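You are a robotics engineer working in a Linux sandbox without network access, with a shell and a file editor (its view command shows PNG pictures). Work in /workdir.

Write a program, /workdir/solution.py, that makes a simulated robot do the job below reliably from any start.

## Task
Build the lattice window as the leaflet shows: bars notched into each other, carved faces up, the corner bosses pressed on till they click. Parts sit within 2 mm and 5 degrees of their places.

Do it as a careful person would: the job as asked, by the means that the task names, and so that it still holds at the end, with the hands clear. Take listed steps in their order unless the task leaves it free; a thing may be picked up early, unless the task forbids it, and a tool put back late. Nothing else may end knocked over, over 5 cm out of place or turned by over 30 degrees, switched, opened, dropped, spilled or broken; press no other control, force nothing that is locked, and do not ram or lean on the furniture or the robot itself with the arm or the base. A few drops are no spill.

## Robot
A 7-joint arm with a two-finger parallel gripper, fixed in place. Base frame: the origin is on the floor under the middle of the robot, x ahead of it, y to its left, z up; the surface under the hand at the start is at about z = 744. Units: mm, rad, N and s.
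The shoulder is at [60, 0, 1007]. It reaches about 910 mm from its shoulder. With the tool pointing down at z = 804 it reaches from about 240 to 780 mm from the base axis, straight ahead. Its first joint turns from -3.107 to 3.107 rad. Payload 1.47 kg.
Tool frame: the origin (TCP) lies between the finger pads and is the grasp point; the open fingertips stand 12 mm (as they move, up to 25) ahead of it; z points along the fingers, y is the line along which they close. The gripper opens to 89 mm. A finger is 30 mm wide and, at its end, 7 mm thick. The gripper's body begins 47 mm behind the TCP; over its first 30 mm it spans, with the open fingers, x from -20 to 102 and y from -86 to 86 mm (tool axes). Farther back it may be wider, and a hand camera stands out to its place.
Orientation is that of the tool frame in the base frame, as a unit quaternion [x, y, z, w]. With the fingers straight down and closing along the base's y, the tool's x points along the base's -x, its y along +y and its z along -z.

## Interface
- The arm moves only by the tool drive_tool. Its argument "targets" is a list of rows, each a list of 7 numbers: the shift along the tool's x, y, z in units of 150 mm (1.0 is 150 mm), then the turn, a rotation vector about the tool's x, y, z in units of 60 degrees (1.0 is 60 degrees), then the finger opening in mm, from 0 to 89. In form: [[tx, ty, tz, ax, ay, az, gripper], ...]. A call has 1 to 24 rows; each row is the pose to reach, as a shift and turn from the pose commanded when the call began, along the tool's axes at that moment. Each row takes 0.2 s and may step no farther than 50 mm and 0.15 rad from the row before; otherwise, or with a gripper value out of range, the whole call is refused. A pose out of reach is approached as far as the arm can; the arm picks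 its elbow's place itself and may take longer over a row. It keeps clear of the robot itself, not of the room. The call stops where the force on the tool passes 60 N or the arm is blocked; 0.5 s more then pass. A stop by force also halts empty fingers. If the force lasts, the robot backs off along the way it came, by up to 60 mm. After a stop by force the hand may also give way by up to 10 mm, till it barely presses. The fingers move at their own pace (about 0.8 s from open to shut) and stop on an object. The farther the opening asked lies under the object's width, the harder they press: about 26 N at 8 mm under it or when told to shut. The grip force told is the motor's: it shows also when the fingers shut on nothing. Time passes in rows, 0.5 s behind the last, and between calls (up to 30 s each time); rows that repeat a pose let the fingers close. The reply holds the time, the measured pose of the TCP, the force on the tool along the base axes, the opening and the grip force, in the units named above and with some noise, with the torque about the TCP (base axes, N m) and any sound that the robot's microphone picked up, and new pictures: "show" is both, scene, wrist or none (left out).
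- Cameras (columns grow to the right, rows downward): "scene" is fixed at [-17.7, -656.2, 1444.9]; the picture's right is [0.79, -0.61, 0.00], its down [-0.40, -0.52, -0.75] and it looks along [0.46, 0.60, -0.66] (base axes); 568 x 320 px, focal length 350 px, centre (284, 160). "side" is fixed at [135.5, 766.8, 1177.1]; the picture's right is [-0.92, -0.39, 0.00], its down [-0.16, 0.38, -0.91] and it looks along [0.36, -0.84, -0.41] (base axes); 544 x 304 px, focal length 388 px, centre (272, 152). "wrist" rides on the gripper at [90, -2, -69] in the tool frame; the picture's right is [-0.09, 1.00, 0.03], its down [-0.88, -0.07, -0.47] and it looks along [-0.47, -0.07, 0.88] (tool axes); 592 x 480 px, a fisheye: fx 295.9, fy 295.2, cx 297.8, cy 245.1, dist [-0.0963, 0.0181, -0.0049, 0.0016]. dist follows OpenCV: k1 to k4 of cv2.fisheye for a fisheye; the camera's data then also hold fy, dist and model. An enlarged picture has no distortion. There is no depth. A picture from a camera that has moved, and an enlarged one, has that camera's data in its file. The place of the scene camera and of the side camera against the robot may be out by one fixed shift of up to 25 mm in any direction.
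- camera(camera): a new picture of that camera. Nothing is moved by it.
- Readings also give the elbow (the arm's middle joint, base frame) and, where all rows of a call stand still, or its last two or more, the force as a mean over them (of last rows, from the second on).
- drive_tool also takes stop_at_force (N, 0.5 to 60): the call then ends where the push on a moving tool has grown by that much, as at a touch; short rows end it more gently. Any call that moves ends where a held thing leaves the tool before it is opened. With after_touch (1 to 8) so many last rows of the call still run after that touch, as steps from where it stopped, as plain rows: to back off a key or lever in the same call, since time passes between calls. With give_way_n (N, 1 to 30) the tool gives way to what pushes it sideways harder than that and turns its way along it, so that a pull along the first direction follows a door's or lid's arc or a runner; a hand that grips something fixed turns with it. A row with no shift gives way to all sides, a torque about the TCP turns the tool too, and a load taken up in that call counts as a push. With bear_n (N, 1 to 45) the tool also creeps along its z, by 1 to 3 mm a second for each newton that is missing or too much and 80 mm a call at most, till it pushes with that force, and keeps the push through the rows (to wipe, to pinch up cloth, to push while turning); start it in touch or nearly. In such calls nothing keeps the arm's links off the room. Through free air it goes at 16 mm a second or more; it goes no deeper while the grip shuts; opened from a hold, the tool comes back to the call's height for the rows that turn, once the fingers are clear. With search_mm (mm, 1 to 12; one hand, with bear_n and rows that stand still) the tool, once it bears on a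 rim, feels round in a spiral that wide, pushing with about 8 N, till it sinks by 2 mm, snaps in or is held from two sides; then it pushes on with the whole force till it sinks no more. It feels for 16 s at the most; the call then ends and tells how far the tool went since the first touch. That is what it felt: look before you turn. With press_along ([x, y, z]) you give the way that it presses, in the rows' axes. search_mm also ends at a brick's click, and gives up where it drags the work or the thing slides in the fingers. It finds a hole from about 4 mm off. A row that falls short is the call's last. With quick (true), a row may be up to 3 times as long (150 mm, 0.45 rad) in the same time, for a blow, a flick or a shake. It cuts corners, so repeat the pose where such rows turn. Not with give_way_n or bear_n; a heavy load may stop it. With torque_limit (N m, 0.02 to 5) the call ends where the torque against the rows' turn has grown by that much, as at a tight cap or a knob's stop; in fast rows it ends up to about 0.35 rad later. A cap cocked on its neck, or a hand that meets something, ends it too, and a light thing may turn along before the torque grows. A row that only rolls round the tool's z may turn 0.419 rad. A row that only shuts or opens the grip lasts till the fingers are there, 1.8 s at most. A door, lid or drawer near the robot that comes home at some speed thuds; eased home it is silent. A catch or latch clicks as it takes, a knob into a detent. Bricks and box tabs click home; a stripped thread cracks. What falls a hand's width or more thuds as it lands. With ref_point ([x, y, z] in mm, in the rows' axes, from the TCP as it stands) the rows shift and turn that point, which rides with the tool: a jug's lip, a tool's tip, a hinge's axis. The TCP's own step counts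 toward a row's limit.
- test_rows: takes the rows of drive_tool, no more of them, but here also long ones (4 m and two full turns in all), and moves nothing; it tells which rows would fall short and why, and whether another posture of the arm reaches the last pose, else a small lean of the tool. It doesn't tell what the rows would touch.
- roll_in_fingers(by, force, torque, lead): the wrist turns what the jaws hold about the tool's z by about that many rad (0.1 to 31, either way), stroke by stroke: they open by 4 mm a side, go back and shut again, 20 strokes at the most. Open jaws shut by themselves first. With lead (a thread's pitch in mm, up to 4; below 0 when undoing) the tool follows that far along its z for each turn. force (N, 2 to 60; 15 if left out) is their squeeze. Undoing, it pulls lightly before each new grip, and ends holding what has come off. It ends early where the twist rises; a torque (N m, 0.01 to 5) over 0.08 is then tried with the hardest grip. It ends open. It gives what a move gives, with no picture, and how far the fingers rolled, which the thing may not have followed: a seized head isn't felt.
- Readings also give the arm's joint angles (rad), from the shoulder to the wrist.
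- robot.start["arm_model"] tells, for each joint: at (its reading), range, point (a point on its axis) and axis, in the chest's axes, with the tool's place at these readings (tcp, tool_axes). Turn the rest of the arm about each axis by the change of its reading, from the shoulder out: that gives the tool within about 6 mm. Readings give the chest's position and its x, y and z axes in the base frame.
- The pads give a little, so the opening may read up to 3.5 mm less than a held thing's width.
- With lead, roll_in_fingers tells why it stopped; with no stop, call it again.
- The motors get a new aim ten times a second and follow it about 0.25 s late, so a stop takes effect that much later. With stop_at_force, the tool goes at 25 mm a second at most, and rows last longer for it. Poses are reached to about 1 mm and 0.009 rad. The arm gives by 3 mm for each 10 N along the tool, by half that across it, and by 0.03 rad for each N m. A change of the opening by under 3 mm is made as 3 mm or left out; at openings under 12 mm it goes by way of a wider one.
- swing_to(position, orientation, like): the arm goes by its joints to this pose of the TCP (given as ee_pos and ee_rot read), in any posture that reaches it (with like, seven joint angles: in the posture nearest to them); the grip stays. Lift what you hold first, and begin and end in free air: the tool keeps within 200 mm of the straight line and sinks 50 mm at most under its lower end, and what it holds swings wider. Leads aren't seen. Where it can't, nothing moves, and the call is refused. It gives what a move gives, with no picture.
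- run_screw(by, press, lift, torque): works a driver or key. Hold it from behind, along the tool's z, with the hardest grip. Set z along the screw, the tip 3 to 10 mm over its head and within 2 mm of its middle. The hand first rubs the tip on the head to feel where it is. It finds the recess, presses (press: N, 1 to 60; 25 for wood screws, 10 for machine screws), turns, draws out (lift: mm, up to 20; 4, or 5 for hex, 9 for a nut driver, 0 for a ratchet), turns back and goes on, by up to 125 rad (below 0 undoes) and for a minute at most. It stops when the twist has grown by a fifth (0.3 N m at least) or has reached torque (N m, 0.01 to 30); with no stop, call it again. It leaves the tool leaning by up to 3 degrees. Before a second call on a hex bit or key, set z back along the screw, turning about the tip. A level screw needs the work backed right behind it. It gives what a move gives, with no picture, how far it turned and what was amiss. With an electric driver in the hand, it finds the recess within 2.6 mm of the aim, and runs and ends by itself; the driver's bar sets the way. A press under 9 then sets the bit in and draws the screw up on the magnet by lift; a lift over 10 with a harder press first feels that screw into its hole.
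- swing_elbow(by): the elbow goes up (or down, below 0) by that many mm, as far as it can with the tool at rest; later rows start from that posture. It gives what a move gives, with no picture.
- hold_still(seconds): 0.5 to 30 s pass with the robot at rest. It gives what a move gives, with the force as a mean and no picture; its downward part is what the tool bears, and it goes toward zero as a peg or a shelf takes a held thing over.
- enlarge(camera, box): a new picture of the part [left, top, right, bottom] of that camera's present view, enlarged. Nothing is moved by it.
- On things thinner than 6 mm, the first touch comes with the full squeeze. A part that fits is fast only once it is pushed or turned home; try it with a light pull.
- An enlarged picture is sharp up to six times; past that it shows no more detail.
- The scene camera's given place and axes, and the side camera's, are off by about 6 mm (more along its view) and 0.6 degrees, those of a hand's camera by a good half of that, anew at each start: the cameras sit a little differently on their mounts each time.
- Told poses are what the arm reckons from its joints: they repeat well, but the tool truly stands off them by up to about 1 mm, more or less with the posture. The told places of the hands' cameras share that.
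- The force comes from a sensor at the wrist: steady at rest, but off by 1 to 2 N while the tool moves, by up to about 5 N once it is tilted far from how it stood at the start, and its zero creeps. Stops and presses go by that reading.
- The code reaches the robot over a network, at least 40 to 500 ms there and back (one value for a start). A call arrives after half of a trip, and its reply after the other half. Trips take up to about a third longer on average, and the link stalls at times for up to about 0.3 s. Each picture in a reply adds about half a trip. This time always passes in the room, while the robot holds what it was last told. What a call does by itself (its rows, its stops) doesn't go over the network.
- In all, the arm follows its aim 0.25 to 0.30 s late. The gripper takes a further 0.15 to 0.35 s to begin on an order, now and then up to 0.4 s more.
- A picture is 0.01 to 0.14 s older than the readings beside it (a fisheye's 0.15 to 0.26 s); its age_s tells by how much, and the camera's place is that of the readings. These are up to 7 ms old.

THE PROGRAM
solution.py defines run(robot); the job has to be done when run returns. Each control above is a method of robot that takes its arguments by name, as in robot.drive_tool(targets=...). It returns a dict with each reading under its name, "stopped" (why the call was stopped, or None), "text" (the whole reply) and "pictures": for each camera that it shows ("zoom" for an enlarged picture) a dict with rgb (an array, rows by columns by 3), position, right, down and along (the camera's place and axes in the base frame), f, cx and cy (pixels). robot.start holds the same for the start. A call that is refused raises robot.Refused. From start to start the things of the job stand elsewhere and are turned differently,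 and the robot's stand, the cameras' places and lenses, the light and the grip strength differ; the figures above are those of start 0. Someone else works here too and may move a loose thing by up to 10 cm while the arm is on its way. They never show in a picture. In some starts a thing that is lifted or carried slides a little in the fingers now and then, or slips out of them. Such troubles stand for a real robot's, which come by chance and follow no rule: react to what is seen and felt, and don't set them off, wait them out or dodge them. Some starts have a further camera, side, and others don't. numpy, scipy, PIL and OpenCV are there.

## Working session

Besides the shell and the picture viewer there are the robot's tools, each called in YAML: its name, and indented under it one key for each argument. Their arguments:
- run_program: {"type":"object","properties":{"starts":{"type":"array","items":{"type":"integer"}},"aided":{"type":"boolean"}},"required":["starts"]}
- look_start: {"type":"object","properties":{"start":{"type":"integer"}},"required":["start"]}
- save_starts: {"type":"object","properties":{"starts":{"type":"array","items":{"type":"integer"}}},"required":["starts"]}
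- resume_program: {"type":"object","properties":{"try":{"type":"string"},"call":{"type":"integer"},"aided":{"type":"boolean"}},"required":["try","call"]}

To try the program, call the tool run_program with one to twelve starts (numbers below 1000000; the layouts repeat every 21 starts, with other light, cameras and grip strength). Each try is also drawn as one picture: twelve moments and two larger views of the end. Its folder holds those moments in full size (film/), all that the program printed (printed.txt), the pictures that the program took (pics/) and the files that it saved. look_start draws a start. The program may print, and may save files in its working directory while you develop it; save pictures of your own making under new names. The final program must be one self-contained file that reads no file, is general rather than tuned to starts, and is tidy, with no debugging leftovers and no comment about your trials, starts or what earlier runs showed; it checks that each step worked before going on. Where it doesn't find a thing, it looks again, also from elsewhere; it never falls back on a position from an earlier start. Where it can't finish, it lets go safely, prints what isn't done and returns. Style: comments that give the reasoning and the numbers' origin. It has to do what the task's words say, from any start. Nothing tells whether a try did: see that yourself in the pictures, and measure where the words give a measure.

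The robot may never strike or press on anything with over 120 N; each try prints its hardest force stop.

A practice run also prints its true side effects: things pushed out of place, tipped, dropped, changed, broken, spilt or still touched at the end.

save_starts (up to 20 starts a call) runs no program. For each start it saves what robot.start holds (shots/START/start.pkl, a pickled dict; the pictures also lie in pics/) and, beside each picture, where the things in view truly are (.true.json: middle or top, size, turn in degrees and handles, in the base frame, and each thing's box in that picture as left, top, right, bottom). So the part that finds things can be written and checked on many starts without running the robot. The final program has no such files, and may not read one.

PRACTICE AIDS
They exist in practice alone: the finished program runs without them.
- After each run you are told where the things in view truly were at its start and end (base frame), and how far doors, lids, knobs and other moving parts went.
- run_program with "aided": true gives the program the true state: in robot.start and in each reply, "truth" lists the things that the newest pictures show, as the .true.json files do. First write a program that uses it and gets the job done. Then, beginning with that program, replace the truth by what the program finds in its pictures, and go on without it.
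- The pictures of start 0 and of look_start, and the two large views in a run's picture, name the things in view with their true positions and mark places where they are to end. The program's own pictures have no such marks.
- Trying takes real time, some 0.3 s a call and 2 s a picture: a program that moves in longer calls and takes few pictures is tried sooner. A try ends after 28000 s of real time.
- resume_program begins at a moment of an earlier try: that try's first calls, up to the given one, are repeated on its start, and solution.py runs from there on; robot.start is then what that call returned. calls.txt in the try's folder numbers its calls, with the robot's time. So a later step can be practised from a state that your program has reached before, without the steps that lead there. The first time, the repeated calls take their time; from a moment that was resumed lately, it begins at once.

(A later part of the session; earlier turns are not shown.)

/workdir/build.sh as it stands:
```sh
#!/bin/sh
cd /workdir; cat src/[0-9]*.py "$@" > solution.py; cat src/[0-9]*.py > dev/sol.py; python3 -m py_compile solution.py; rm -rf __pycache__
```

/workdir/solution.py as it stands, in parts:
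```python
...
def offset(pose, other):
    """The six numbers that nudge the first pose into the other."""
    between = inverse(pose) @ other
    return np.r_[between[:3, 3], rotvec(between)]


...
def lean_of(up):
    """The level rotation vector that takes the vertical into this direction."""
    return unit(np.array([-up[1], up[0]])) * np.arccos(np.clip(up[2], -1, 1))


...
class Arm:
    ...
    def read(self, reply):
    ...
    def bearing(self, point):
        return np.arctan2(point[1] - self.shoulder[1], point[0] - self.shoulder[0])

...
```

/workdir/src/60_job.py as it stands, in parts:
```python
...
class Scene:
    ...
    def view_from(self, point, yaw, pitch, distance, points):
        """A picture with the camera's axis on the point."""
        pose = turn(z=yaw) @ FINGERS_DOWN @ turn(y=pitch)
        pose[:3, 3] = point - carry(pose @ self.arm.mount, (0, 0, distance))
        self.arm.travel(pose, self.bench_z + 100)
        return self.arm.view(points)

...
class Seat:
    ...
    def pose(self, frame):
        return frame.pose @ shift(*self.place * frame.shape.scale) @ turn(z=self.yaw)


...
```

```bash
cd /workdir; cat src/40_arm.py src/50_bench.py
```

```text
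# ----------------------------------------------------------------------------
# The arm
# ----------------------------------------------------------------------------

FULL_OPEN = 89.0
FINGERS_DOWN = turn(x=np.pi)  # with the tool's x, the camera's side, along the base's x
ROW_UNITS = np.r_[[150.0] * 3, [np.pi / 3] * 3]
MAX_ROWS = 24


class Setback(Exception):
    """A step didn't work out; the text says what was seen or felt."""


def hand_pose(x, y, z, yaw, lean=(0.0, 0.0)):
    """Fingers down and the camera toward `yaw`, then leant by a level rotation vector."""
    return shift(x, y, z) @ turn(*lean) @ turn(z=yaw) @ FINGERS_DOWN


def lean_of(up):
    """The level rotation vector that takes the vertical into this direction."""
    return unit(np.array([-up[1], up[0]])) * np.arccos(np.clip(up[2], -1, 1))


def at_height(pose, z):
    return shift(z=z - pose[2, 3]) @ pose


class Arm:
    def __init__(self, robot):
        self.robot = robot
        self.sounds = []
        self.read(robot.start)
        self.aim = self.pose.copy()  # the commanded pose, from which rows count
        self.grip = FULL_OPEN
        self.at_rest = True
        model = robot.start["arm_model"]
        joints = np.array(model["point"], float)
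        self.shoulder = joints[0] + robot.start["chest position"]
        self.span = np.linalg.norm(joints[3] - joints[0]) + np.linalg.norm(joints[5] - joints[3])
        hand = np.array(model["tcp"]) - joints[5]
        self.hand_length = abs(hand @ model["axis"][6])
        self.hand_offset = np.sqrt(hand @ hand - self.hand_length ** 2)
        self.lens = robot.camera(camera="wrist")["pictures"]["wrist"]
        self.told_mount = inverse(self.pose) @ told_pose(self.lens)
        self.mount = self.told_mount  # until it has been calibrated

    def read(self, reply):
        self.pose = shift(*reply["ee_pos"])
        self.pose[:3, :3] = Rotation.from_quat(reply["ee_rot"]).as_matrix()
        self.force = np.array(reply["wrist_force"], float)
        self.moment = np.array(reply["moment"], float)
        self.opening = reply["opening"]
        self.joints = np.array(reply["joint angles"], float)
        self.reply = reply
        return reply["stopped"]

    def bearing(self, point):
        return np.arctan2(point[1] - self.shoulder[1], point[0] - self.shoulder[0])

    def polar(self, pose):
        """Radius and bearing from the shoulder, height, the wrist's twist, and the lean."""
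        bearing, lean = self.bearing(pose[:3, 3]), lean_of(-pose[:3, 2])
        twist = wrap(yaw_of(turn(*-lean) @ pose) - bearing)
        return np.r_[np.linalg.norm((pose[:3, 3] - self.shoulder)[:2]), bearing, pose[2, 3],
                     twist, lean]

    def from_polar(self, radius, bearing, z, twist, *lean):
        x, y = self.shoulder[:2] + radius * np.array([np.cos(bearing), np.sin(bearing)])
        return hand_pose(x, y, z, bearing + twist, lean)

    def spare_reach(self, pose):
        """How much farther (mm) the wrist could stretch than this pose needs."""
        wrist = pose[:3, 3] - self.hand_length * pose[:3, 2] - self.shoulder
        outward = unit(wrist - (wrist @ pose[:3, 2]) * pose[:3, 2])
        return self.span - np.linalg.norm(wrist - self.hand_offset * outward)

    def drive(self, poses, **options):
        """One row for each pose. Returns why the arm was stopped, or None."""
        self.at_rest = False
        for first in range(0, len(poses), MAX_ROWS):
            some = poses[first:first + MAX_ROWS]
            rows = [[*map(float, offset(self.aim, pose) / ROW_UNITS), float(self.grip)]
                    for pose in some]
            stopped = self.read(self.robot.drive_tool(targets=rows, **options))
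            miss = offset(some[-1], self.pose)
            if stopped or "bear_n" in options:
                self.aim = self.pose.copy()
                return stopped
            # In free air the arm stands at its aim, so the readings keep the reckoning true.
            self.aim = nudged(some[-1], miss * (0.2 if np.linalg.norm(self.force) < 2 else 0))
        return None

    def line(self, start, goal, pace):
        """Poses along a straight way, `pace` mm apart at most."""
        way = offset(start, goal)
        count = int(max(np.linalg.norm(way[:3]) / pace, np.linalg.norm(way[3:]) / 0.13)) + 1
        return [nudged(start, way * (k + 1) / count) for k in range(count)]

    def arc(self, start, goal, pace):
        """Poses round the shoulder, the wrist turning the way that avoids its end stop."""
        begin, end = self.polar(start), self.polar(goal)
        begin[3] = wrap(begin[3] + self.joints[6]) - self.joints[6]  # the last joint is -twist
        way = end - begin
        length = np.linalg.norm([way[0], way[1] * max(begin[0], end[0]), way[2]])
        angle = max(abs(way[1] + way[3]), abs(way[3])) + np.linalg.norm(way[4:])
        count = int(max(length / pace, angle / 0.13)) + 1
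        return [self.from_polar(*(begin + way * (k + 1) / count)) for k in range(count)]

    def move(self, goal, pace=25.0, **options):
        return self.drive(self.line(self.aim, goal, pace), **options)

    def travel(self, goal, height):
        """Goes up to `height` at least, across, and down to the goal."""
        rise = at_height(self.aim, max(self.aim[2, 3], height))
        over = at_height(goal, max(goal[2, 3], height))
        stopped = self.drive(self.line(self.aim, rise, 25) + self.arc(rise, over, 40)
                             + self.line(over, goal, 25))
        if stopped:
            raise Setback(stopped)

    def straighten(self):
        """Brings an elbow that has wandered to the side back over the arm."""
        if abs(self.joints[2]) > 0.9:
            _, bearing, _, twist = self.polar(self.pose)[:4]
            like = self.joints * (0, 1, 0, 1, 0, 1, 0) + (bearing, 0, 0, 0, 0, 0, -twist)
            print("straighten", self.joints)  # DBG
            try:
                self.read(self.robot.swing_to(position=self.reply["ee_pos"], like=like.tolist(),
                                              orientation=self.reply["ee_rot"]))
            except self.robot.Refused:
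                return
            print("  ->", self.joints)  # DBG
            self.aim, self.at_rest = self.pose.copy(), False

    def home_in(self, goal, points, tolerance):
        """Moves until the readings put these points of the tool at the goal, level-wise.

        The joints are commanded in steps worth some 0.7 mm at the tool, but read
        finely. So the aim is varied until their steps happen to add up right.
        """
        target = goal
        for attempt in range(14):
            self.drive(self.line(self.aim, target, 6) + [target])
            miss = carry(self.pose, points) - carry(goal, points)
            worst = max(np.abs(miss[:, :2]).max(), np.abs(miss[:, 2]).max() / 3)
            if worst < tolerance * (1 + attempt / 10):
                break
            target = nudged(goal, 0.5 * offset(goal, self.aim) + 0.6 * offset(self.pose, goal))
        print("   home", attempt, round(worst, 2))  # DBG

        self.grip = float(np.clip(opening, 0, FULL_OPEN))
        return self.drive([self.aim] * 3)

    def rest(self):
        """Lets the arm settle, so that a picture, which is older, agrees with the readings."""
        if not self.at_rest:
            self.read(self.robot.hold_still(seconds=0.5))
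            self.at_rest = True

    def fisheye_pixels(self, flat):
        """Where directions (x / z, y / z in the camera's axes) fall in the plain picture."""
        lens = self.lens
        angle = np.arctan(np.linalg.norm(flat, axis=-1, keepdims=True))
        bent = angle * np.polyval([*lens["dist"][::-1], 1], angle ** 2)
        return (lens["cx"], lens["cy"]) + unit(flat) * bent * (lens["f"], lens["fy"])

    def view(self, points):
        """An enlarged picture that takes in these points, as far as the lens allows."""
        self.rest()
        local = carry(inverse(self.pose @ self.mount), points)
        flat = np.clip(local[:, :2] / np.maximum(local[:, 2:], 1), -1.05, 1.05)
        middle, half = (flat.min(0) + flat.max(0)) / 2, max(np.ptp(flat, axis=0).max() / 2, 0.17)
        # A box is filled up to a square, so a flat one through the middle is enough.
        (left, v0), (right, v1) = self.fisheye_pixels(middle + [(-half, 0), (half, 0)])
        rows, columns = self.lens["rgb"].shape[:2]
        row = np.clip((v0 + v1) / 2, 13, rows - 13)
        box = [int(v) for v in (max(left, 0), row - 12, min(right + 1, columns), row + 12)]
        picture = self.robot.enlarge(camera="wrist", box=box)["pictures"]["zoom"]
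        return View(picture, told_pose(picture) @ inverse(self.told_mount), self.mount,
                    self.opening)


# ----------------------------------------------------------------------------
# What lies on the bench
# ----------------------------------------------------------------------------

KIT = {DARK: 4, PALE: 4, CREST: 1, SIDE: 2, CROSS: 2, BOSS: 4}
PERIOD = {DARK: np.pi, PALE: np.pi, SIDE: np.pi, CROSS: np.pi, CREST: 2 * np.pi, BOSS: 0.0}
ROUGH_BENCH_Z = 744.0  # the task's figure, used only to aim the first pictures
LEVEL = (5, 5, 0.7, 0.003, 0.003, 0.05)  # freedom of a thing that lies flat on the bench


class Piece:
    def __init__(self, kind, shape, pose, score=0.0):
        self.kind, self.shape, self.pose, self.score = kind, shape, pose, score

    @property
    def middle(self):
        return carry(self.pose, (0, 0, self.shape.size[2] / 2))

    @property
    def corners(self):
        return carry(self.pose, self.shape.corners)

    @property
    def skin(self):
        """Points all over its edges."""
        edges = self.shape.edges
        return carry(self.pose, edges[edges[:, 16] != PAINT][::3, :3] * self.shape.scale)

    def overlaps(self, other):
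        return np.mean(other.shape.gap(other.pose, self.skin) < 3) > 0.2


def around(points, margin):
    """The points, each spread out level by the margin."""
    spread = margin * np.array([(1, 0, 0), (-1, 0, 0), (0, 1, 0), (0, -1, 0)])
    return (np.reshape(points, (-1, 1, 3)) + spread).reshape(-1, 3)


def best_fit(shape, pose, views, steps, slack, freedom, others=()):
    """Searches the nudges in the first view, then fits the best few in all views."""
    return max((fit(shape, start, views, freedom, 1.5 * slack, others)
                for start in best_nudges(shape, pose, views[0], steps, slack, others, 3)),
               key=lambda result: result[1])


def level_fit(shape, pose, views, reach, others=(), freedom=LEVEL):
    """Fits a shape that lies level, within `reach` mm of the pose."""
    slack, radius = reach / 5, shape.size.max() / 2
    spin = None if shape.solids[0].kind == ROUNDED else (0.6 * reach / radius, slack / radius)
    steps = steps_grid((reach, slack), (reach, slack), None, None, None, spin)
    steps = (steps.reshape(-1, 2, 3) @ pose[:3, :3]).reshape(-1, 6)
    freedom = (np.reshape(freedom, (2, 3)) @ np.abs(pose[:3, :3])).ravel()
    return best_fit(shape, pose, views, steps, slack, freedom, others)


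def match_frame(shape, views, low, high, cell):
    """The frame's rough pose and scale in pictures from an uncalibrated camera."""
    points = plan_points(low, high, cell, ROUGH_BENCH_Z + FRAME_TOP)
    field, found = plan_field(views, points, cell), []
    for scale in np.arange(0.86, 1.15, cell / 90):  # steps of under a cell at its rim
        shape.scale = scale
        found.append((*plan_matches(field, points, cell, shape, np.eye(4), 2 * np.pi, 1)[0], scale))
    score, x, y, yaw, shape.scale = max(found)
    return shift(x, y, ROUGH_BENCH_Z) @ turn(z=yaw), score


def calibrate(shape, pose, views, mount):
    """Solves for the frame's pose and scale and for the camera's true mount together.

    Each view comes with a mount of its own that lays the frame on its picture.
    These are drawn toward the common one, to within the 0.2 mm and 0.5 mrad
    by which the arm's reckoning varies between neighbouring postures.
    """
    count = len(views)
    prior = np.r_[20, 20, 20, 0.001, 0.001, 0.1, 0.1, [6] * 3, [0.015] * 3,
                  ([0.2] * 3 + [0.0005] * 3) * count]
    for reach in (5, 5, 4, 3, 2.5, 2.5):
        blocks = []
        for k, view in enumerate(views):
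            rates, miss, weight = edge_equations(visible_edges(shape, pose, view), shape.scale,
                                                 pose, view, reach)
            own = np.kron(np.eye(count)[k], rates[:, 7:])
            blocks.append((np.hstack([rates, own]), miss, 0.1 * weight))
        drift = np.concatenate([(0, 0, 0), lean_of(pose[:3, 2]) @ pose[:2, :2], np.zeros(8),
                                *(offset(mount, view.mount) for view in views)])
        step = robust_step(*map(np.concatenate, zip(*blocks)), reach / 3, prior, drift)
        pose, mount = nudged(pose, step), nudged(mount, step[7:])
        shape.scale += step[6]
        for view, own in zip(views, step[13:].reshape(-1, 6)):
            view.mount = nudged(view.mount, step[7:13] + own)
    return pose, mount


def bench_mask(view, bench_z, spots):
    """The pixels that have the bench's colour, taken as the commonest one at the spots."""
    tone = np.log(cv2.GaussianBlur(view.rgb.astype(np.float32), (0, 0), 2) + 8)
    tone = np.dstack([tone[..., 0] - tone[..., 1], tone[..., 1] - tone[..., 2], tone.mean(2)])
    pixels = view.project(np.column_stack([spots, np.full(len(spots), bench_z)]))[None]
    shown = sample(view.free(), pixels)[0] > 0.99
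    if not shown.any():
        return np.zeros(tone.shape[:2], np.float32)
    usual = np.median(sample(tone, pixels)[0][shown], axis=0)
    spread = (0.04 + 0.15 * abs(usual[0]), 0.05 + 0.25 * abs(usual[1]), 0.45)
    return (np.abs(tone - usual) < spread).all(2) * view.free()


class Surroundings:
    """Where tall things (the leaflet, ornaments) may stand.

    A 10 mm cube of space is free if some view shows bare bench, or a flat
    piece of the kit, through it or through one beneath it.
    """

    CELL = 10.0

    def __init__(self, views, masks, pieces, bench_z):
        self.origin = np.array([100.0, -900.0, bench_z])
        ground = plan_points(self.origin, (1150, 900), self.CELL, bench_z)
        cubes = np.concatenate([ground + (0, 0, self.CELL * k) for k in range(30)])
        free = np.zeros(cubes.shape[:2], bool)
        votes = np.zeros(ground.shape[:2])
        for view, mask in zip(views, masks):
            mask = cv2.morphologyEx(mask, cv2.MORPH_OPEN, np.ones((7, 7)))
            for piece in pieces:
                outline = np.clip(view.project(around(piece.corners, 12)), -2e4, 2e4)
                cv2.fillConvexPoly(mask, cv2.convexHull(outline.astype(np.int32)), 1)
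            free |= sample(mask * view.free(), view.project(cubes)) > 0.5
            votes += sample((2 * mask - 1) * view.free(), view.project(ground))
        top = cv2.morphologyEx(np.uint8(votes > 0), cv2.MORPH_OPEN, np.ones((5, 5)))
        labels = cv2.connectedComponents(top)[1]
        largest = labels == np.bincount(labels[labels > 0], minlength=1).argmax()
        top = cv2.fillConvexPoly(0 * top, cv2.convexHull(cv2.findNonZero(np.uint8(largest))), 1)
        self.inland = ndimage.distance_transform_edt(top) * self.CELL
        taken = np.cumprod(~free.reshape(30, *top.shape), axis=0) * (self.inland > 25)
        taken *= taken[4]  # what is lower than 40 mm is a stain or a shadow
        taken[0, 0, 0] = 1
        self.distance = (ndimage.distance_transform_edt(1 - taken) - 0.5) * self.CELL

    def room(self, points):
        """How far each point is from the nearest tall thing."""
        index = ((points - self.origin) / self.CELL).T[::-1]
        return ndimage.map_coordinates(self.distance, index, order=1, mode="nearest")

    def from_edge(self, points):
        """How far each point lies in from the bench's edge."""
        index = ((points - self.origin) / self.CELL).T[1::-1]
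        return ndimage.map_coordinates(self.inland, index, order=1)
```

```bash
cd /workdir; cat src/60_job.py dev/tail1.py dev/tail_dbg.py dev/off.py dev/util.py; tail -60 runs/007_start0/printed.txt
```

```text
# ----------------------------------------------------------------------------
# Looking over the bench
# ----------------------------------------------------------------------------

SURVEY_HEIGHT = 350  # of the TCP over the bench: above the leaflet and the ornaments
SURVEY = ([(440, bearing) for bearing in (-1.0, -0.5, 0.0, 0.5, 1.0)]
          + [(650, bearing) for bearing in (0.85, 0.43, 0.0, -0.43, -0.85)])  # radius, bearing
SURE = 0.55  # a shape is there if the picture bears out this share of its edges


class Scene:
    """What is known of the frame, the loose pieces and the room round them."""

    def __init__(self, arm):
        self.arm = arm
        self.shapes = kit_shapes()
        self.bench_z = ROUGH_BENCH_Z
        self.frame = self.surroundings = None
        self.loose, self.built = [], []

    def others(self, piece=None):
        return [other for other in (self.frame, *self.built, *self.loose) if other is not piece]

    def blockers(self, piece):
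        """What stands near enough to the piece to hide some of it."""
        return [(other.shape, other.pose) for other in self.others(piece)
                if other.shape.gap(other.pose, piece.skin).min() < 40]

    def overview(self, radius, bearing):
        """A wide picture from high up, the hand leant so that the camera looks down."""
        arm = self.arm
        lean = np.interp(radius, (400, 650), (0.1, 0.4))
        arm.travel(arm.from_polar(radius, bearing, self.bench_z + SURVEY_HEIGHT, 0,
                                  lean * np.sin(bearing), -lean * np.cos(bearing)),
                   self.bench_z + SURVEY_HEIGHT)
        arm.straighten()
        return arm.view(carry(arm.pose @ arm.mount, [(-66, -85, 100), (66, 47, 100)]))

    def view_from(self, point, yaw, pitch, distance, points):
        """A picture with the camera's axis on the point."""
        pose = turn(z=yaw) @ FINGERS_DOWN @ turn(y=pitch)
        pose[:3, 3] = point - carry(pose @ self.arm.mount, (0, 0, distance))
        self.arm.travel(pose, self.bench_z + 100)
        return self.arm.view(points)

    def find_frame(self):
        """Finds the frame and calibrates the wrist camera on it."""
        shape = self.shapes[FRAME]
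        for radius, bearing in sorted(SURVEY, key=lambda spot: (spot[0], abs(spot[1]))):
            view = self.overview(radius, bearing)
            pose, _ = match_frame(shape, [view], view.eye[:2] - 300, view.eye[:2] + 300, 3.0)
            pose, score = level_fit(shape, pose, [view], 8, freedom=(9, 9, 15, 0.01, 0.01, 0.05))
            print("frame", pose[:3, 3], score)  # DBG
            if score > 0.45 and self.calibrate_on(pose):
                return
        raise Setback("the frame is nowhere to be seen")

    def calibrate_on(self, pose):
        """Views from all round tell the camera's sideways offset, tilted ones its height."""
        arm, shape, views = self.arm, self.shapes[FRAME], []
        middle = carry(pose, (0, 0, FRAME_TOP))
        for twist, pitch in ((0, 0.4), (1.3, 0.4), (2.5, 0), (1.5, -0.3), (0, -0.15),
                             (-1.3, 0.4), (-2.5, 0), (-1.5, -0.3)):
            view = self.view_from(middle, arm.bearing(middle) + twist, pitch, 330,
                                  around(middle, 170))
            # Scale and distance are still confounded, so the first guess may be 40 mm out.
            steps = steps_grid((20, 4), (20, 4), (48, 4), None, None, None)
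            seen, _ = best_fit(shape, pose, [view], steps, 4, (9, 9, 20, 0.01, 0.01, 0.03))
            seen, score = level_fit(shape, seen, [view], 3, freedom=(9, 9, 20, 0.01, 0.01, 0.03))
            print("  cal", offset(pose, seen)[:3], round(score, 2))  # DBG
            if score > 0.45:
                view.mount = inverse(view.tool) @ pose @ inverse(seen) @ view.camera
                views.append(view)
        if len(views) < 6:
            return False
        pose, arm.mount = calibrate(shape, pose, views, arm.mount)
        for other in self.shapes.values():
            other.scale = shape.scale
        self.frame, self.bench_z = Piece(FRAME, shape, pose), pose[2, 3]
        print("calibrated", pose[:3, 3], yaw_of(pose), shape.scale, offset(arm.told_mount, arm.mount), np.std([offset(arm.mount, v.mount)[:3] for v in views], 0))  # DBG
        return True

    def touch_bench(self):
        """Sets the camera's heights by a touch of the bench inside the frame."""
        arm, opening = self.arm, 20
        x, y = self.frame.pose[:2, 3]
        down = hand_pose(x, y, self.bench_z + tip_reach(opening), yaw_of(self.frame.pose))
        arm.grip = opening
        arm.travel(shift(z=10) @ down, self.bench_z + 100)
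        touched = arm.move(shift(z=-5) @ down, pace=1.0, stop_at_force=3)
        arm.rest()
        error = arm.pose[2, 3] - down[2, 3]
        print("touch", error, arm.force)  # DBG
        arm.move(shift(z=80) @ down)
        if not touched:
            raise Setback("the bench isn't at the height that the pictures gave")
        arm.mount = shift(z=-error) @ arm.mount
        self.frame.pose = shift(z=error) @ self.frame.pose
        self.bench_z += error

    def missing(self):
        kinds = [piece.kind for piece in self.built + self.loose]
        return [kind for kind, count in KIT.items() if kinds.count(kind) < count]

    def survey(self):
        """Looks over the whole bench for the pieces and for what stands in the way."""
        self.arm.grip = FULL_OPEN
        views, masks = [], []
        for radius, bearing in SURVEY:
            views.append(self.overview(radius, bearing))
            masks.append(self.bench_mask(views[-1]))
            self.spot_pieces(views[-1], masks[-1])
        self.surroundings = Surroundings(views, masks, self.others(), self.bench_z)

    def bench_mask(self, view):
        spots = plan_points((-500, -100), (500, 230), 15, 0).reshape(-1, 3)
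        return bench_mask(view, self.bench_z, carry(self.frame.pose, spots)[:, :2])

    def spot_pieces(self, view, mask):
        """Picks out likely pieces in a wide picture and checks each in an enlarged one."""
        cell, middle = 1.7, view.rays(np.array(view.rgb.shape[:2]) / 2)
        middle = view.eye + middle * (self.bench_z - view.eye[2]) / middle[2]
        points = plan_points(middle - 290, middle + 290, cell, self.bench_z + 13)
        field, likely = plan_field([view], points, cell), []
        for kind in self.missing():
            shape = self.shapes[kind]
            for match, x, y, yaw in plan_matches(field, points, cell, shape, np.eye(4),
                                                 PERIOD[kind], 2 * KIT[kind] + 3):
                likely.append(Piece(kind, shape, shift(x, y, self.bench_z) @ turn(z=yaw), match))
        tried = []
        for guess in sorted(likely, key=lambda piece: -piece.score * piece.shape.size[0] ** 0.3):
            if (guess.score < 0.38 or any(guess.overlaps(other) for other in self.others())
                    or any(guess.overlaps(other) and guess.kind in LOOKALIKES[other.kind]
                           for other in tried)
                    or sample(view.free(), view.project(guess.skin)[None]).mean() < 0.95
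                    or sample(mask, view.project(around(guess.skin, 30))[None]).mean() < 0.1
                    or unit(view.eye - guess.middle)[2] < 0.8):
                continue
            tried.append(guess)
            close = self.arm.view(around(guess.corners, 15))
            fits = [Piece(kind, self.shapes[kind], *self.seek(self.shapes[kind], guess, close))
                    for kind in LOOKALIKES[guess.kind]]
            piece = max(fits, key=lambda piece: piece.score - 0.1 * (piece.kind == DARK))
            print("  spot", guess.kind, guess.pose[:2, 3], round(guess.score, 2), "->", piece.kind, piece.middle, np.array([p.score for p in fits]))  # DBG
            if piece.score > SURE and not any(piece.overlaps(other) for other in self.others()):
                self.loose.append(piece)

    def seek(self, shape, guess, view):
        """Fits the shape near the guess; a long one may be well off along its length."""
        pose, blockers = guess.pose, self.blockers(guess)
        if shape.size[0] < 100:
            return level_fit(shape, pose, [view], 4, blockers)
        steps = steps_grid((12, 1), (3, 0.6), None, None, None, (0.021, 0.007))
        return best_fit(shape, pose, [view], steps, 0.7, LEVEL, blockers)


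LOOKALIKES = {DARK: (DARK, PALE), PALE: (DARK, PALE), SIDE: (SIDE, CROSS), CROSS: (SIDE, CROSS),
              CREST: (CREST,), BOSS: (BOSS,)}


# ----------------------------------------------------------------------------
# Building
# ----------------------------------------------------------------------------

CARRY_HEIGHT = 85  # of the TCP over the bench: a held piece then clears the pins and bosses


class Seat:
    """A piece's place on the frame, and how it is held to be put there.

    rim: the height at which it starts to engage. tips: how far over its
    underside the fingertips end. along: how far off its middle it is held.
    """

    def __init__(self, kind, x, y, z, yaw, rim, tips=2.5, along=0.0):
        self.kind, self.place, self.yaw = kind, np.array([x, y, z], float), yaw
        self.rim, self.tips, self.along = rim, tips, along
        self.piece = None

    def pose(self, frame):
        return frame.pose @ shift(*self.place * frame.shape.scale) @ turn(z=self.yaw)


def leaflet_seats():
    """The leaflet's steps 2 to 7."""
    across = np.pi / 2
    return ([Seat(DARK, 0, y, SLOT_FLOOR, 0, FRAME_TOP) for y in SLOTS]
            + [Seat(PALE, x, 0, SLOT_FLOOR, across, FRAME_TOP, tips=9.5) for x in SLOTS]
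            + [Seat(CREST, 0, 131, FRAME_TOP, 0, PEG_TOP)]
            + [Seat(SIDE, x, 0, FRAME_TOP, across, PIN_TOP) for x in (-PIN, PIN)]
            + [Seat(CROSS, 0, -PIN, FRAME_TOP, 0, PIN_TOP - 6),
               Seat(CROSS, 0, PIN, FRAME_TOP, 0, PIN_TOP - 6, along=48)]
            + [Seat(BOSS, x, y, MOULDING_TOP, 0, PIN_TOP) for y in (-PIN, PIN) for x in (-PIN, PIN)])


class Builder:
    def __init__(self, robot):
        self.arm = Arm(robot)
        self.scene = Scene(self.arm)
        self.seats = leaflet_seats()

    def pick(self, piece, seat):
        arm, scene = self.arm, self.scene
        scale = piece.shape.scale
        width = piece.shape.size[1]
        yaw = np.pi / 2 if piece.kind == CREST else 0.0
        if piece.kind == BOSS:
            piece.pose = shift(*piece.pose[:3, 3]) @ turn(z=arm.bearing(piece.middle) + 1.7)
        elif abs(wrap(yaw_of(piece.pose) + yaw - arm.bearing(piece.middle))) > np.pi / 2:
            yaw += np.pi
        grasp = (turn(z=yaw) @ shift(-seat.along * scale, 0, seat.tips * scale + tip_reach(width))
                 @ FINGERS_DOWN)
        arm.grip = width + 14
        arm.travel(shift(z=45) @ piece.pose @ grasp @ shift(x=-40), scene.bench_z + CARRY_HEIGHT)
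        view = arm.view(around(piece.corners, 12))
        pose, score = scene.seek(piece.shape, piece, view)
        print("pick", piece.kind, offset(piece.pose, pose), round(score, 2), arm.joints)  # DBG
        if score < SURE:
            raise Setback("not there")
        piece.pose = pose
        arm.move(shift(z=20) @ pose @ grasp)
        print("  down", arm.move(pose @ grasp, pace=5, stop_at_force=6))
        arm.set_grip(width - 10)
        print("  grip", arm.opening, width, arm.reply["grasp_force"], arm.force)  # DBG
        scene.loose.remove(piece)
        held = inverse(arm.pose) @ pose
        held[1, 3] = 0
        return held

    def place(self, piece, held, seat):
        arm, scene, frame = self.arm, self.scene, self.scene.frame
        scale = piece.shape.scale
        depth = (seat.rim - seat.place[2]) * scale
        flips = [turn(z=a) for a in ((0,) if piece.kind == CREST else (0, np.pi))]
        flip = min(flips, key=lambda f: abs(arm.polar(seat.pose(frame) @ f @ inverse(held))[3]))
        if piece.kind == BOSS:
            flip = flips[int(seat.place[0] > 0)]
        arm.travel(shift(z=depth + 8) @ seat.pose(frame) @ flip @ inverse(held),
                   scene.bench_z + CARRY_HEIGHT)
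        for attempt in range(4):
            view = arm.view(carry(arm.pose, [(0, -75, 35), (0, 75, 35), (120, 0, 35)]))
            free = (3, 0.5, 2, 0.02, 0.05, 0.02) if piece.shape.size[0] > 100 else (1, 1, 0.3, 0.02, 0.02, 0.03)
            piece.pose, score = level_fit(piece.shape, view.tool @ held, [view], 2, freedom=free)
            seen, frame_score = fit(frame.shape, frame.pose, [view], (2, 2, 1, 0.002, 0.002, 0.01), 1.5,
                                    [(p.shape, p.pose) for p in scene.built + [piece]])
            print("  hover", offset(view.tool @ held, piece.pose) * MM, round(score, 2), "frame", offset(frame.pose, seen) * MM, round(frame_score, 2), arm.opening)  # DBG
            debug_picture(view, [piece, frame] + scene.built)  # DBG
            held, frame.pose = inverse(view.tool) @ piece.pose, seen
            goal = seat.pose(frame) @ flip @ inverse(held)
            ends = carry(held, [(s * piece.shape.size[0] / 2, 0, 0) for s in (-1, 1)])
            arm.home_in(shift(z=depth + 1.2) @ goal, ends, 0.25)
            before = arm.force
            stopped = arm.move(shift(z=-depth - 2) @ arm.aim, pace=1.5, stop_at_force=3)
            left = arm.pose[2, 3] - goal[2, 3]
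            print("  insert", bool(stopped), "left", round(left, 2), "of", round(depth, 1), offset(goal, arm.pose) * MM, arm.force - before, arm.moment)  # DBG
            if left < depth - 2.5:
                break
            arm.move(shift(z=depth + 5) @ goal)
        arm.set_grip(piece.shape.size[1] + 7)
        arm.move(shift(z=25) @ arm.aim)
        if piece.kind == BOSS:
            arm.set_grip(0)
            top = seat.pose(frame) @ flip @ shift(z=piece.shape.size[2] + tip_reach(0)) @ FINGERS_DOWN
            arm.move(shift(z=9) @ top)
            arm.move(shift(z=-18) @ top, pace=1.5, stop_at_force=48)
            print(arm.reply["text"], arm.reply.keys(), offset(top, arm.pose))
            arm.move(shift(z=20) @ top)
        arm.move(shift(z=30) @ arm.aim @ shift(x=-45))
        piece.pose = seat.pose(frame) @ flip
        view = arm.view(around(piece.corners, 20))
        steps = steps_grid((1, 0.5), (1, 0.5), (9, 0.6), None, None, None)
        pose, score = best_fit(piece.shape, piece.pose, [view], steps, 0.6, (1, 1, 5, 0.03, 0.05, 0.02), scene.blockers(piece))
        print("  check", offset(piece.pose, pose) * MM, round(score, 2), arm.reply["t"])  # DBG
        debug_picture(view, [piece, frame] + scene.built)  # DBG
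        scene.built.append(piece)
        seat.piece = piece
def run(robot):
    b=Builder(robot); s=b.scene
    s.find_frame(); s.touch_bench(); s.survey()
    print('missing',s.missing(),len(s.loose))
    pickle.dump(dict(mount=b.arm.mount,told=b.arm.told_mount,frame=s.frame.pose,scale=s.frame.shape.scale,loose=[(p.kind,p.pose) for p in s.loose],dist=s.surroundings.distance.astype(np.float16),inland=s.surroundings.inland),open('state.pkl','wb'))
    for seat in b.seats:
        c=[p for p in s.loose if p.kind==seat.kind]
        if not c: continue
        p=min(c,key=lambda p:b.arm.polar(p.pose@FINGERS_DOWN)[0])
        try: b.place(p,b.pick(p,seat),seat)
        except Setback as e: print('SETBACK',e)
    print('\n'*1500)

import pickle
np.set_printoptions(precision=2,suppress=True,linewidth=200)
MM=np.array([1,1,1,1e3,1e3,1e3]); _n=[0]
def debug_picture(v,pieces):
    im=v.rgb.copy(); items=[(p.shape,p.pose) for p in pieces]
    for i,(S,p) in enumerate(items[:2]):
        e=visible_edges(S,p,v,items[:i]+items[i+1:]); u=v.project(carry(p,e[:,:3]*S.scale))+.5
        im[u[:,1].astype(int),u[:,0].astype(int)]=(0,255,255) if i else (0,255,0)
    _n[0]+=1; cv2.imwrite('dbg%03d.jpg'%_n[0],im[:,:,::-1],[1,92]); print('   [dbg%03d]'%_n[0])
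import os; os.environ['OMP_NUM_THREADS']=os.environ['OPENBLAS_NUM_THREADS']='1'
import sys,pickle,glob,json,time
from util import save,mont,loadall,load
from sol import *
np.set_printoptions(precision=2,suppress=True,linewidth=200)
def truth(s):
    th={}
    for f in glob.glob(f'/workdir/shots/{s}/pics/*.true.json'):
        for t in json.load(open(f))['things']: th[(t['name'],tuple(t['centre']))]=t
    return list(th.values())
def run_views(run):
    st=pickle.load(open(f"/workdir/shots/{run.split('start')[1]}/start.pkl",'rb')); T=shift(*st['ee_pos']); T[:3,:3]=Rotation.from_quat(st['ee_rot']).as_matrix()
    M=inverse(T)@told_pose(st['pictures']['wrist'])
    return [View(v,told_pose(v)@inverse(M),M,89) for v in loadall(run)]
def mosaic(views,z,low=(150,-750),high=(1050,700),cell=1.):
    P=plan_points(low,high,cell,z); im=np.zeros(P.shape,np.uint8); best=np.zeros(P.shape[:2])
    for v in views:
        u=v.project(P); st=unit(v.eye-P)[...,2]*(sample(v.free(),u)>.99); b=st>best; im[b]=sample(v.rgb,u)[b]; best[b]=st[b]
    return im
def overlay(v,items,k=1.):
    im=cv2.resize(v.rgb,None,fx=k,fy=k,interpolation=cv2.INTER_CUBIC)
    for i,(S,p) in enumerate(items):
        e=visible_edges(S,p,v,items[:i]+items[i+1:]); u=(v.project(carry(p,e[:,:3]*S.scale))+.5)*k
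        im[u[:,1].astype(int),u[:,0].astype(int)]=(0,255,255) if i else (0,255,0)
    return im
import json,glob,numpy as np,cv2
def load(f):
    p=json.load(open(f.replace('.png','.json')))
    for k in ('position','right','down','along'): p[k]=np.array(p[k])
    p['rgb']=cv2.imread(f)[:,:,::-1].copy(); return p
def loadall(run,pat='*zoom.png'): return [load(f) for f in sorted(glob.glob(f'/workdir/runs/{run}/pics/{pat}'),key=lambda s:int(s.split('/')[-1].split('_')[0]))]
def save(f,im): cv2.imwrite(f,np.ascontiguousarray(im[:,:,::-1]) if im.ndim==3 else im)
def mont(ims,cols):
    h=max(i.shape[0] for i in ims);w=max(i.shape[1] for i in ims)
    M=np.zeros((h*((len(ims)+cols-1)//cols),w*cols,3),np.uint8)
    for k,i in enumerate(ims):
        if i.ndim==2: i=np.dstack([i]*3)
        M[k//cols*h:k//cols*h+i.shape[0],k%cols*w:k%cols*w+i.shape[1]]=i
    return M
from lib0 import project,Rz
def orth(v,o,ex,ey,xr,yr,res):
    X,Y=np.meshgrid(np.arange(xr[0],xr[1],res),np.arange(yr[1],yr[0],-res))
    u=project(v,np.array(o)+X[...,None]*ex+Y[...,None]*ey).astype(np.float32)
    return cv2.remap(v['rgb'],u[...,0],u[...,1],cv2.INTER_CUBIC)
def grid(im,xr,yr,res,st=10):
    im=im.copy(); g=im.copy()
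    for x in range(int(np.ceil(xr[0]/st))*st,int(xr[1]),st):
        c=int(round((x-xr[0])/res)); cv2.line(g,(c,0),(c,im.shape[0]),(0,255,255),1)
    for y in range(int(np.ceil(yr[0]/st))*st,int(yr[1]),st):
        r=int(round((yr[1]-y)/res)); cv2.line(g,(0,r),(im.shape[1],r),(0,255,255),1)
    im=cv2.addWeighted(im,.8,g,.2,0)
    for x in range(int(np.ceil(xr[0]/st))*st,int(xr[1]),st): cv2.putText(im,str(x),(int((x-xr[0])/res)+2,12),0,.4,(255,255,255))
    for y in range(int(np.ceil(yr[0]/st))*st,int(yr[1]),st): cv2.putText(im,str(y),(0,int((yr[1]-y)/res)-2),0,.4,(255,255,255))
    return im
```

```bash
cd /workdir; python3 - <<'E'
import re
p='src/50_bench.py'; s=open(p).read()
s=s.replace("    count = len(views)\n    prior","    count, told = len(views), mount\n    prior")
s=s.replace("""lean_of(pose[:3, 2]) @ pose[:2, :2], np.zeros(8),
                                *(offset""","""lean_of(pose[:3, 2]) @ pose[:2, :2], (0, 0),
                                offset(told, mount), *(offset""")
open(p,'w').write(s)
p='src/60_job.py'; s=open(p).read()
s=s.replace('''        """Views from all round tell the camera's sideways offset, tilted ones its height."""''','''        """Views from all round tell the camera's offset, near and far ones the kit's scale."""''')
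s=s.replace("""        for twist, pitch in ((0, 0.4), (1.3, 0.4), (2.5, 0), (1.5, -0.3), (0, -0.15),
                             (-1.3, 0.4), (-2.5, 0), (-1.5, -0.3)):
            view = self.view_from(middle, arm.bearing(middle) + twist, pitch, 330,""","""        for twist, pitch, distance in ((0, 0.4, 420), (1.3, 0.4, 270), (2.5, 0, 350),
                                       (1.5, -0.3, 330), (0, -0.1, 280), (-1.3, 0.4, 400),
                                       (-2.5, 0, 270), (-1.5, -0.3, 330)):
            view = self.view_from(middle, arm.bearing(middle) + twist, pitch, distance,""")
open(p,'w').write(s)
E
sed -i "s/print('\\\\n'\*1500)/print(' '*1500)/" dev/tail1.py; ./build.sh dev/tail_dbg.py dev/tail1.py; tail -3 solution.py
```

```text
        try: b.place(p,b.pick(p,seat),seat)
        except Setback as e: print('SETBACK',e)
    print(' '*1500)
```

run_program:
  starts: [0]

```text
start 0: the program ran to its end; ended at 542 s after 444 calls; force stops 0; side effects: lw crest is still touched; picture: runs/008_start0/film.png
truly, at the start (base frame, mm): dark lattice bar middle [369.0, 274.0, 752.0], turned -107.0 degrees; pale lattice bar middle [432.0, 257.0, 752.0], turned 87.0 degrees; dark lattice bar middle [556.0, 108.0, 752.0], turned 8.0 degrees; pale lattice bar middle [507.0, 264.0, 752.0], turned -88.0 degrees; dark lattice bar middle [551.0, 304.0, 752.0], turned 88.0 degrees; pale lattice bar middle [474.0, 234.0, 752.0], turned -86.0 degrees; dark lattice bar middle [745.0, 235.0, 752.0], turned -43.0 degrees; pale lattice bar middle [661.0, 228.0, 752.0], turned -73.0 degrees; side moulding middle [331.0, -368.0, 750.0], turned 84.0 degrees; cross moulding middle [388.0, -378.0, 750.0], turned -103.0 degrees; side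 moulding middle [464.0, -333.0, 750.0], turned -101.0 degrees; cross moulding middle [504.0, -371.0, 750.0], turned -99.0 degrees; peacock crest middle [566.0, -452.0, 751.0], turned -179.0 degrees; corner boss middle [524.0, -507.0, 752.0], turned 175.0 degrees; corner boss middle [687.0, -31.0, 752.0], turned 81.0 degrees; corner boss middle [612.0, -311.0, 752.0], turned -23.0 degrees
truly, at the end (base frame, mm): dark lattice bar middle [426.0, -62.0, 760.0], turned 87.0 degrees; pale lattice bar middle [476.0, -18.0, 760.0], turned -3.0 degrees; dark lattice bar middle [556.0, 108.0, 752.0], turned 8.0 degrees; pale lattice bar middle [498.0, -82.0, 772.0], turned 177.0 degrees; dark lattice bar middle [551.0, 304.0, 752.0], turned 88.0 degrees; pale lattice bar middle [477.0, 137.0, 749.0], turned -143.0 degrees; dark lattice bar middle [745.0, 235.0, 752.0], turned -43.0 degrees; pale lattice bar middle [466.0, -119.0, 773.0], turned 179.0 degrees; side moulding middle [331.0, -368.0, 750.0], turned 84.0 degrees; cross moulding middle [388.0, -378.0, 750.0], turned -103.0 degrees; side moulding middle [464.0, -333.0, 750.0], turned -101.0 degrees; cross moulding middle [504.0, -371.0, 750.0], turned -99.0 degrees; peacock crest middle [688.0, -37.0, 790.0], turned 4.0 degrees; corner boss middle [524.0, -507.0, 752.0], turned 175.0 degrees; corner boss middle [687.0, -31.0, 752.0], turned 81.0 degrees; corner boss middle [612.0, -311.0, 752.0], turned -23.0 degrees
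6  1.95  0.16  0.78  1.05]
  down stopped in row 3: the force on the tool changed by as much as was asked; the commanded pose now lies on the row's line, as far along as the tool got
  grip 55.2 23.62890007889145 24.6 [0.4 0.  0.3]
  hover [-0.95 -2.14  0.02 15.4  11.94 -1.44] 0.06 frame [ 1.    1.22 -1.13  0.3  -0.88  2.87] 0.17 54.8
   [dbg022]
   home 0 0.22
  insert False left -0.15 of 13.8 [ 0.24 -0.24  0.15 -5.73 -4.35  2.68] [-0.2 -0.3  0.2] [0.   0.02 0.  ]
  check [-1.   -0.36 -7.37 -2.45  8.56  8.53] 0.08 526.5
   [dbg023]
pick boss [-0.25 -0.05  0.18 -0.   -0.    0.  ] 0.44 [-0.35  0.74  0.32  1.45 -0.26  0.99 -1.62]
SETBACK not there
pick boss [-0.24 -0.09  0.11 -0.   -0.   -0.  ] 0.44 [-0.35  0.74  0.32  1.45 -0.26  0.99 -1.62]
SETBACK not there
pick boss [-0.26 -0.05  0.24 -0.   -0.    0.  ] 0.44 [-0.35  0.74  0.32  1.46 -0.25  0.99 -1.62]
SETBACK not there
pick boss [-0.22 -0.07  0.23 -0.   -0.    0.  ] 0.44 [-0.35  0.74  0.32  1.45 -0.25  0.99 -1.62]
SETBACK not there
```

```bash
cd /workdir; grep -v "  spot" runs/008_start0/printed.txt | cut -c1-200 | head -70; grep -c spot runs/008_start0/printed.txt
```

```text
frame [468.04 -63.92 739.32] 0.7851847259038417
  cal [-1.35  1.48 -0.46] 0.86
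  cal [ 1.77 -1.32  0.91] 0.91
  cal [5.62 1.94 0.92] 0.92
  cal [ 4.96 -1.38  2.02] 0.91
  cal [-1.29 -0.26  1.78] 0.85
  cal [ 0.35  4.7  -0.14] 0.91
  cal [3.13 5.55 1.56] 0.9
  cal [-1.43  5.24  1.99] 0.91
calibrated [469.97 -65.86 743.95] -1.6296842891687424 0.9845375032871438 [ 3.14 -1.61 -1.39 -0.   -0.   -0.  ] [0.07 0.05 0.05]
touch 0.3480942504434097 [-0.3  0.   0. ]
missing [] 17
pick dark bar [-0.2   0.71 -0.02 -0.    0.    0.  ] 0.86 [ 0.32 -0.02  0.35  2.55  0.03  0.62 -0.62]
  down None
  grip 10.0 9.845375032871438 25.7 [ 0.  -0.3 -0.2]
  hover [-0.01 -0.11  0.04 -9.04  0.82 -3.06] 0.87 frame [ 0.32  0.56  0.69  2.05 -0.81  0.58] 0.84 10.0
   [dbg001]
   home 2 0.29
  insert True left 14.26 of 15.8 [  0.22  -0.37 -14.26   0.48   2.23   0.56] [0.  0.  0.1] [ 0.01 -0.03  0.  ]
  hover [ 0.01 -0.33 -0.12 -3.69 -3.47  5.74] 0.9 frame [ 0.01 -0.33  0.14  1.49 -0.04  0.13] 0.88 10.0
   [dbg002]
   home 13 0.43
  insert True left 12.87 of 15.8 [  0.1   -0.08 -12.87   0.7   -3.01   0.62] [-0.6 -0.1 -0.1] [0.01 0.01 0.04]
  check [  0.14  -0.33  -0.6  -22.32  -0.16  -0.55] 0.83 190.1
   [dbg003]
pick dark bar [-3.47 -0.24 -0.45  0.   -0.   -0.  ] 0.37 [ 0.45  0.28  0.55  2.21 -0.22  0.7  -0.36]
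SETBACK not there
pick dark bar [-2.7   0.06 -0.47  0.   -0.   -0.  ] 0.37 [ 0.45  0.28  0.55  2.21 -0.22  0.7  -0.36]
SETBACK not there
pick dark bar [-9.35  0.56 -1.3  -0.   -0.    0.  ] 0.54 [ 0.45  0.28  0.55  2.21 -0.22  0.7  -0.36]
SETBACK not there
pick pale bar [-0.08 -0.03  0.1  -0.    0.    0.  ] 1.0 [ 0.12  0.11  0.41  2.38 -0.08  0.66 -0.93]
  down None
  grip 10.0 9.845375032871438 25.7 [-0.2  0.   0.2]
  hover [ 0.11 -0.1  -0.12 -4.79 -5.84 -2.28] 0.98 frame [-0.29  0.15 -0.49 -2.65 -0.53 -0.93] 0.9 10.0
   [dbg004]
   home 7 0.35
  insert True left -0.28 of 15.8 [ 0.2  -0.14  0.28 -0.31  3.24  2.25] [-0.7  0.   0.8] [ 0.   -0.13  0.03]
  check [ 0.17  0.5   0.03  5.97 -0.37  0.21] 1.0 233.1
   [dbg005]
pick pale bar [-0.16  0.04  0.16 -0.    0.    0.  ] 0.98 [ 0.13  0.2   0.3   2.26 -0.09  0.69 -1.15]
  down None
  grip 10.0 9.845375032871438 25.2 [-0.1  0.1 -0.2]
SETBACK stopped in row 10: the held thing left the tool; the commanded pose is now the measured one
pick pale bar [-0.43  0.13  0.22 -0.   -0.   -0.  ] 0.82 [ 0.12  0.28  0.28  2.15 -0.12  0.72 -1.12]
  down None
  grip 10.0 9.845375032871438 25.8 [-0.1  0.  -0.1]
  hover [  0.39   0.    -0.03   4.98 -23.58   0.74] 0.89 frame [-0.19 -0.1  -0.23 -1.49  1.71 -0.28] 0.88 10.0
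   [dbg006]
   home 13 1.29
  insert True left 13.43 of 15.8 [ -0.48   0.27 -13.43  -1.77   0.54  -4.77] [-0.5  0.4 -3. ] [ 0.01 -0.18  0.04]
  hover [   1.36    0.09    0.87    4.35 -112.69    0.17] 0.89 frame [ 0.02  0.06  0.27  0.6   0.44 -0.07] 0.85 10.0
   [dbg007]
   home 12 0.52
  insert True left 16.22 of 15.8 [ -2.9    0.05 -15.97  -1.14  -5.46   1.53] [ 1.7  0.2 -2.2] [-0.02 -0.02 -0.02]
  hover [  0.9    0.    -0.17  -1.04 -84.    -0.95] 0.89 frame [ 0.27 -0.33 -0.02 -0.72  0.15  1.9 ] 0.39 10.0
   [dbg008]
   home 10 0.34
  insert True left 11.35 of 15.8 [ -2.27   0.54 -11.12  -0.07   0.73   3.14] [-0.6 -0.1  1.3] [-0.03 -0.09 -0.03]
  check [  0.44   0.43  10.61   0.41 -58.15  -5.66] 0.82 312.0
   [dbg009]
pick pale bar [-0.84  0.68  0.43 -0.    0.    0.  ] 1.0 [ 0.11  0.75  0.27  1.4  -0.21  1.02 -1.46]
  down None
  grip 10.0 9.845375032871438 25.6 [0.3 0.  0. ]
  hover [ 0.31 -0.17 -0.35 -6.2  -7.44  5.93] 0.95 frame [ 0.04 -0.    0.08 -0.09  1.18 -0.16] 0.35 10.0
   [dbg010]
   home 8 0.21
  insert True left 13.88 of 15.8 [ -0.16   0.2  -13.88   3.72  -6.22  -0.28] [ 0.1 -0.1  1.1] [-0.01  0.12 -0.02]
  hover [ 0.   -0.08 -0.01 -4.54  0.49  0.09] 0.95 frame [ 0.17 -0.37  0.16  0.27  1.7   0.22] 0.33 10.0
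   [dbg011]
36
```

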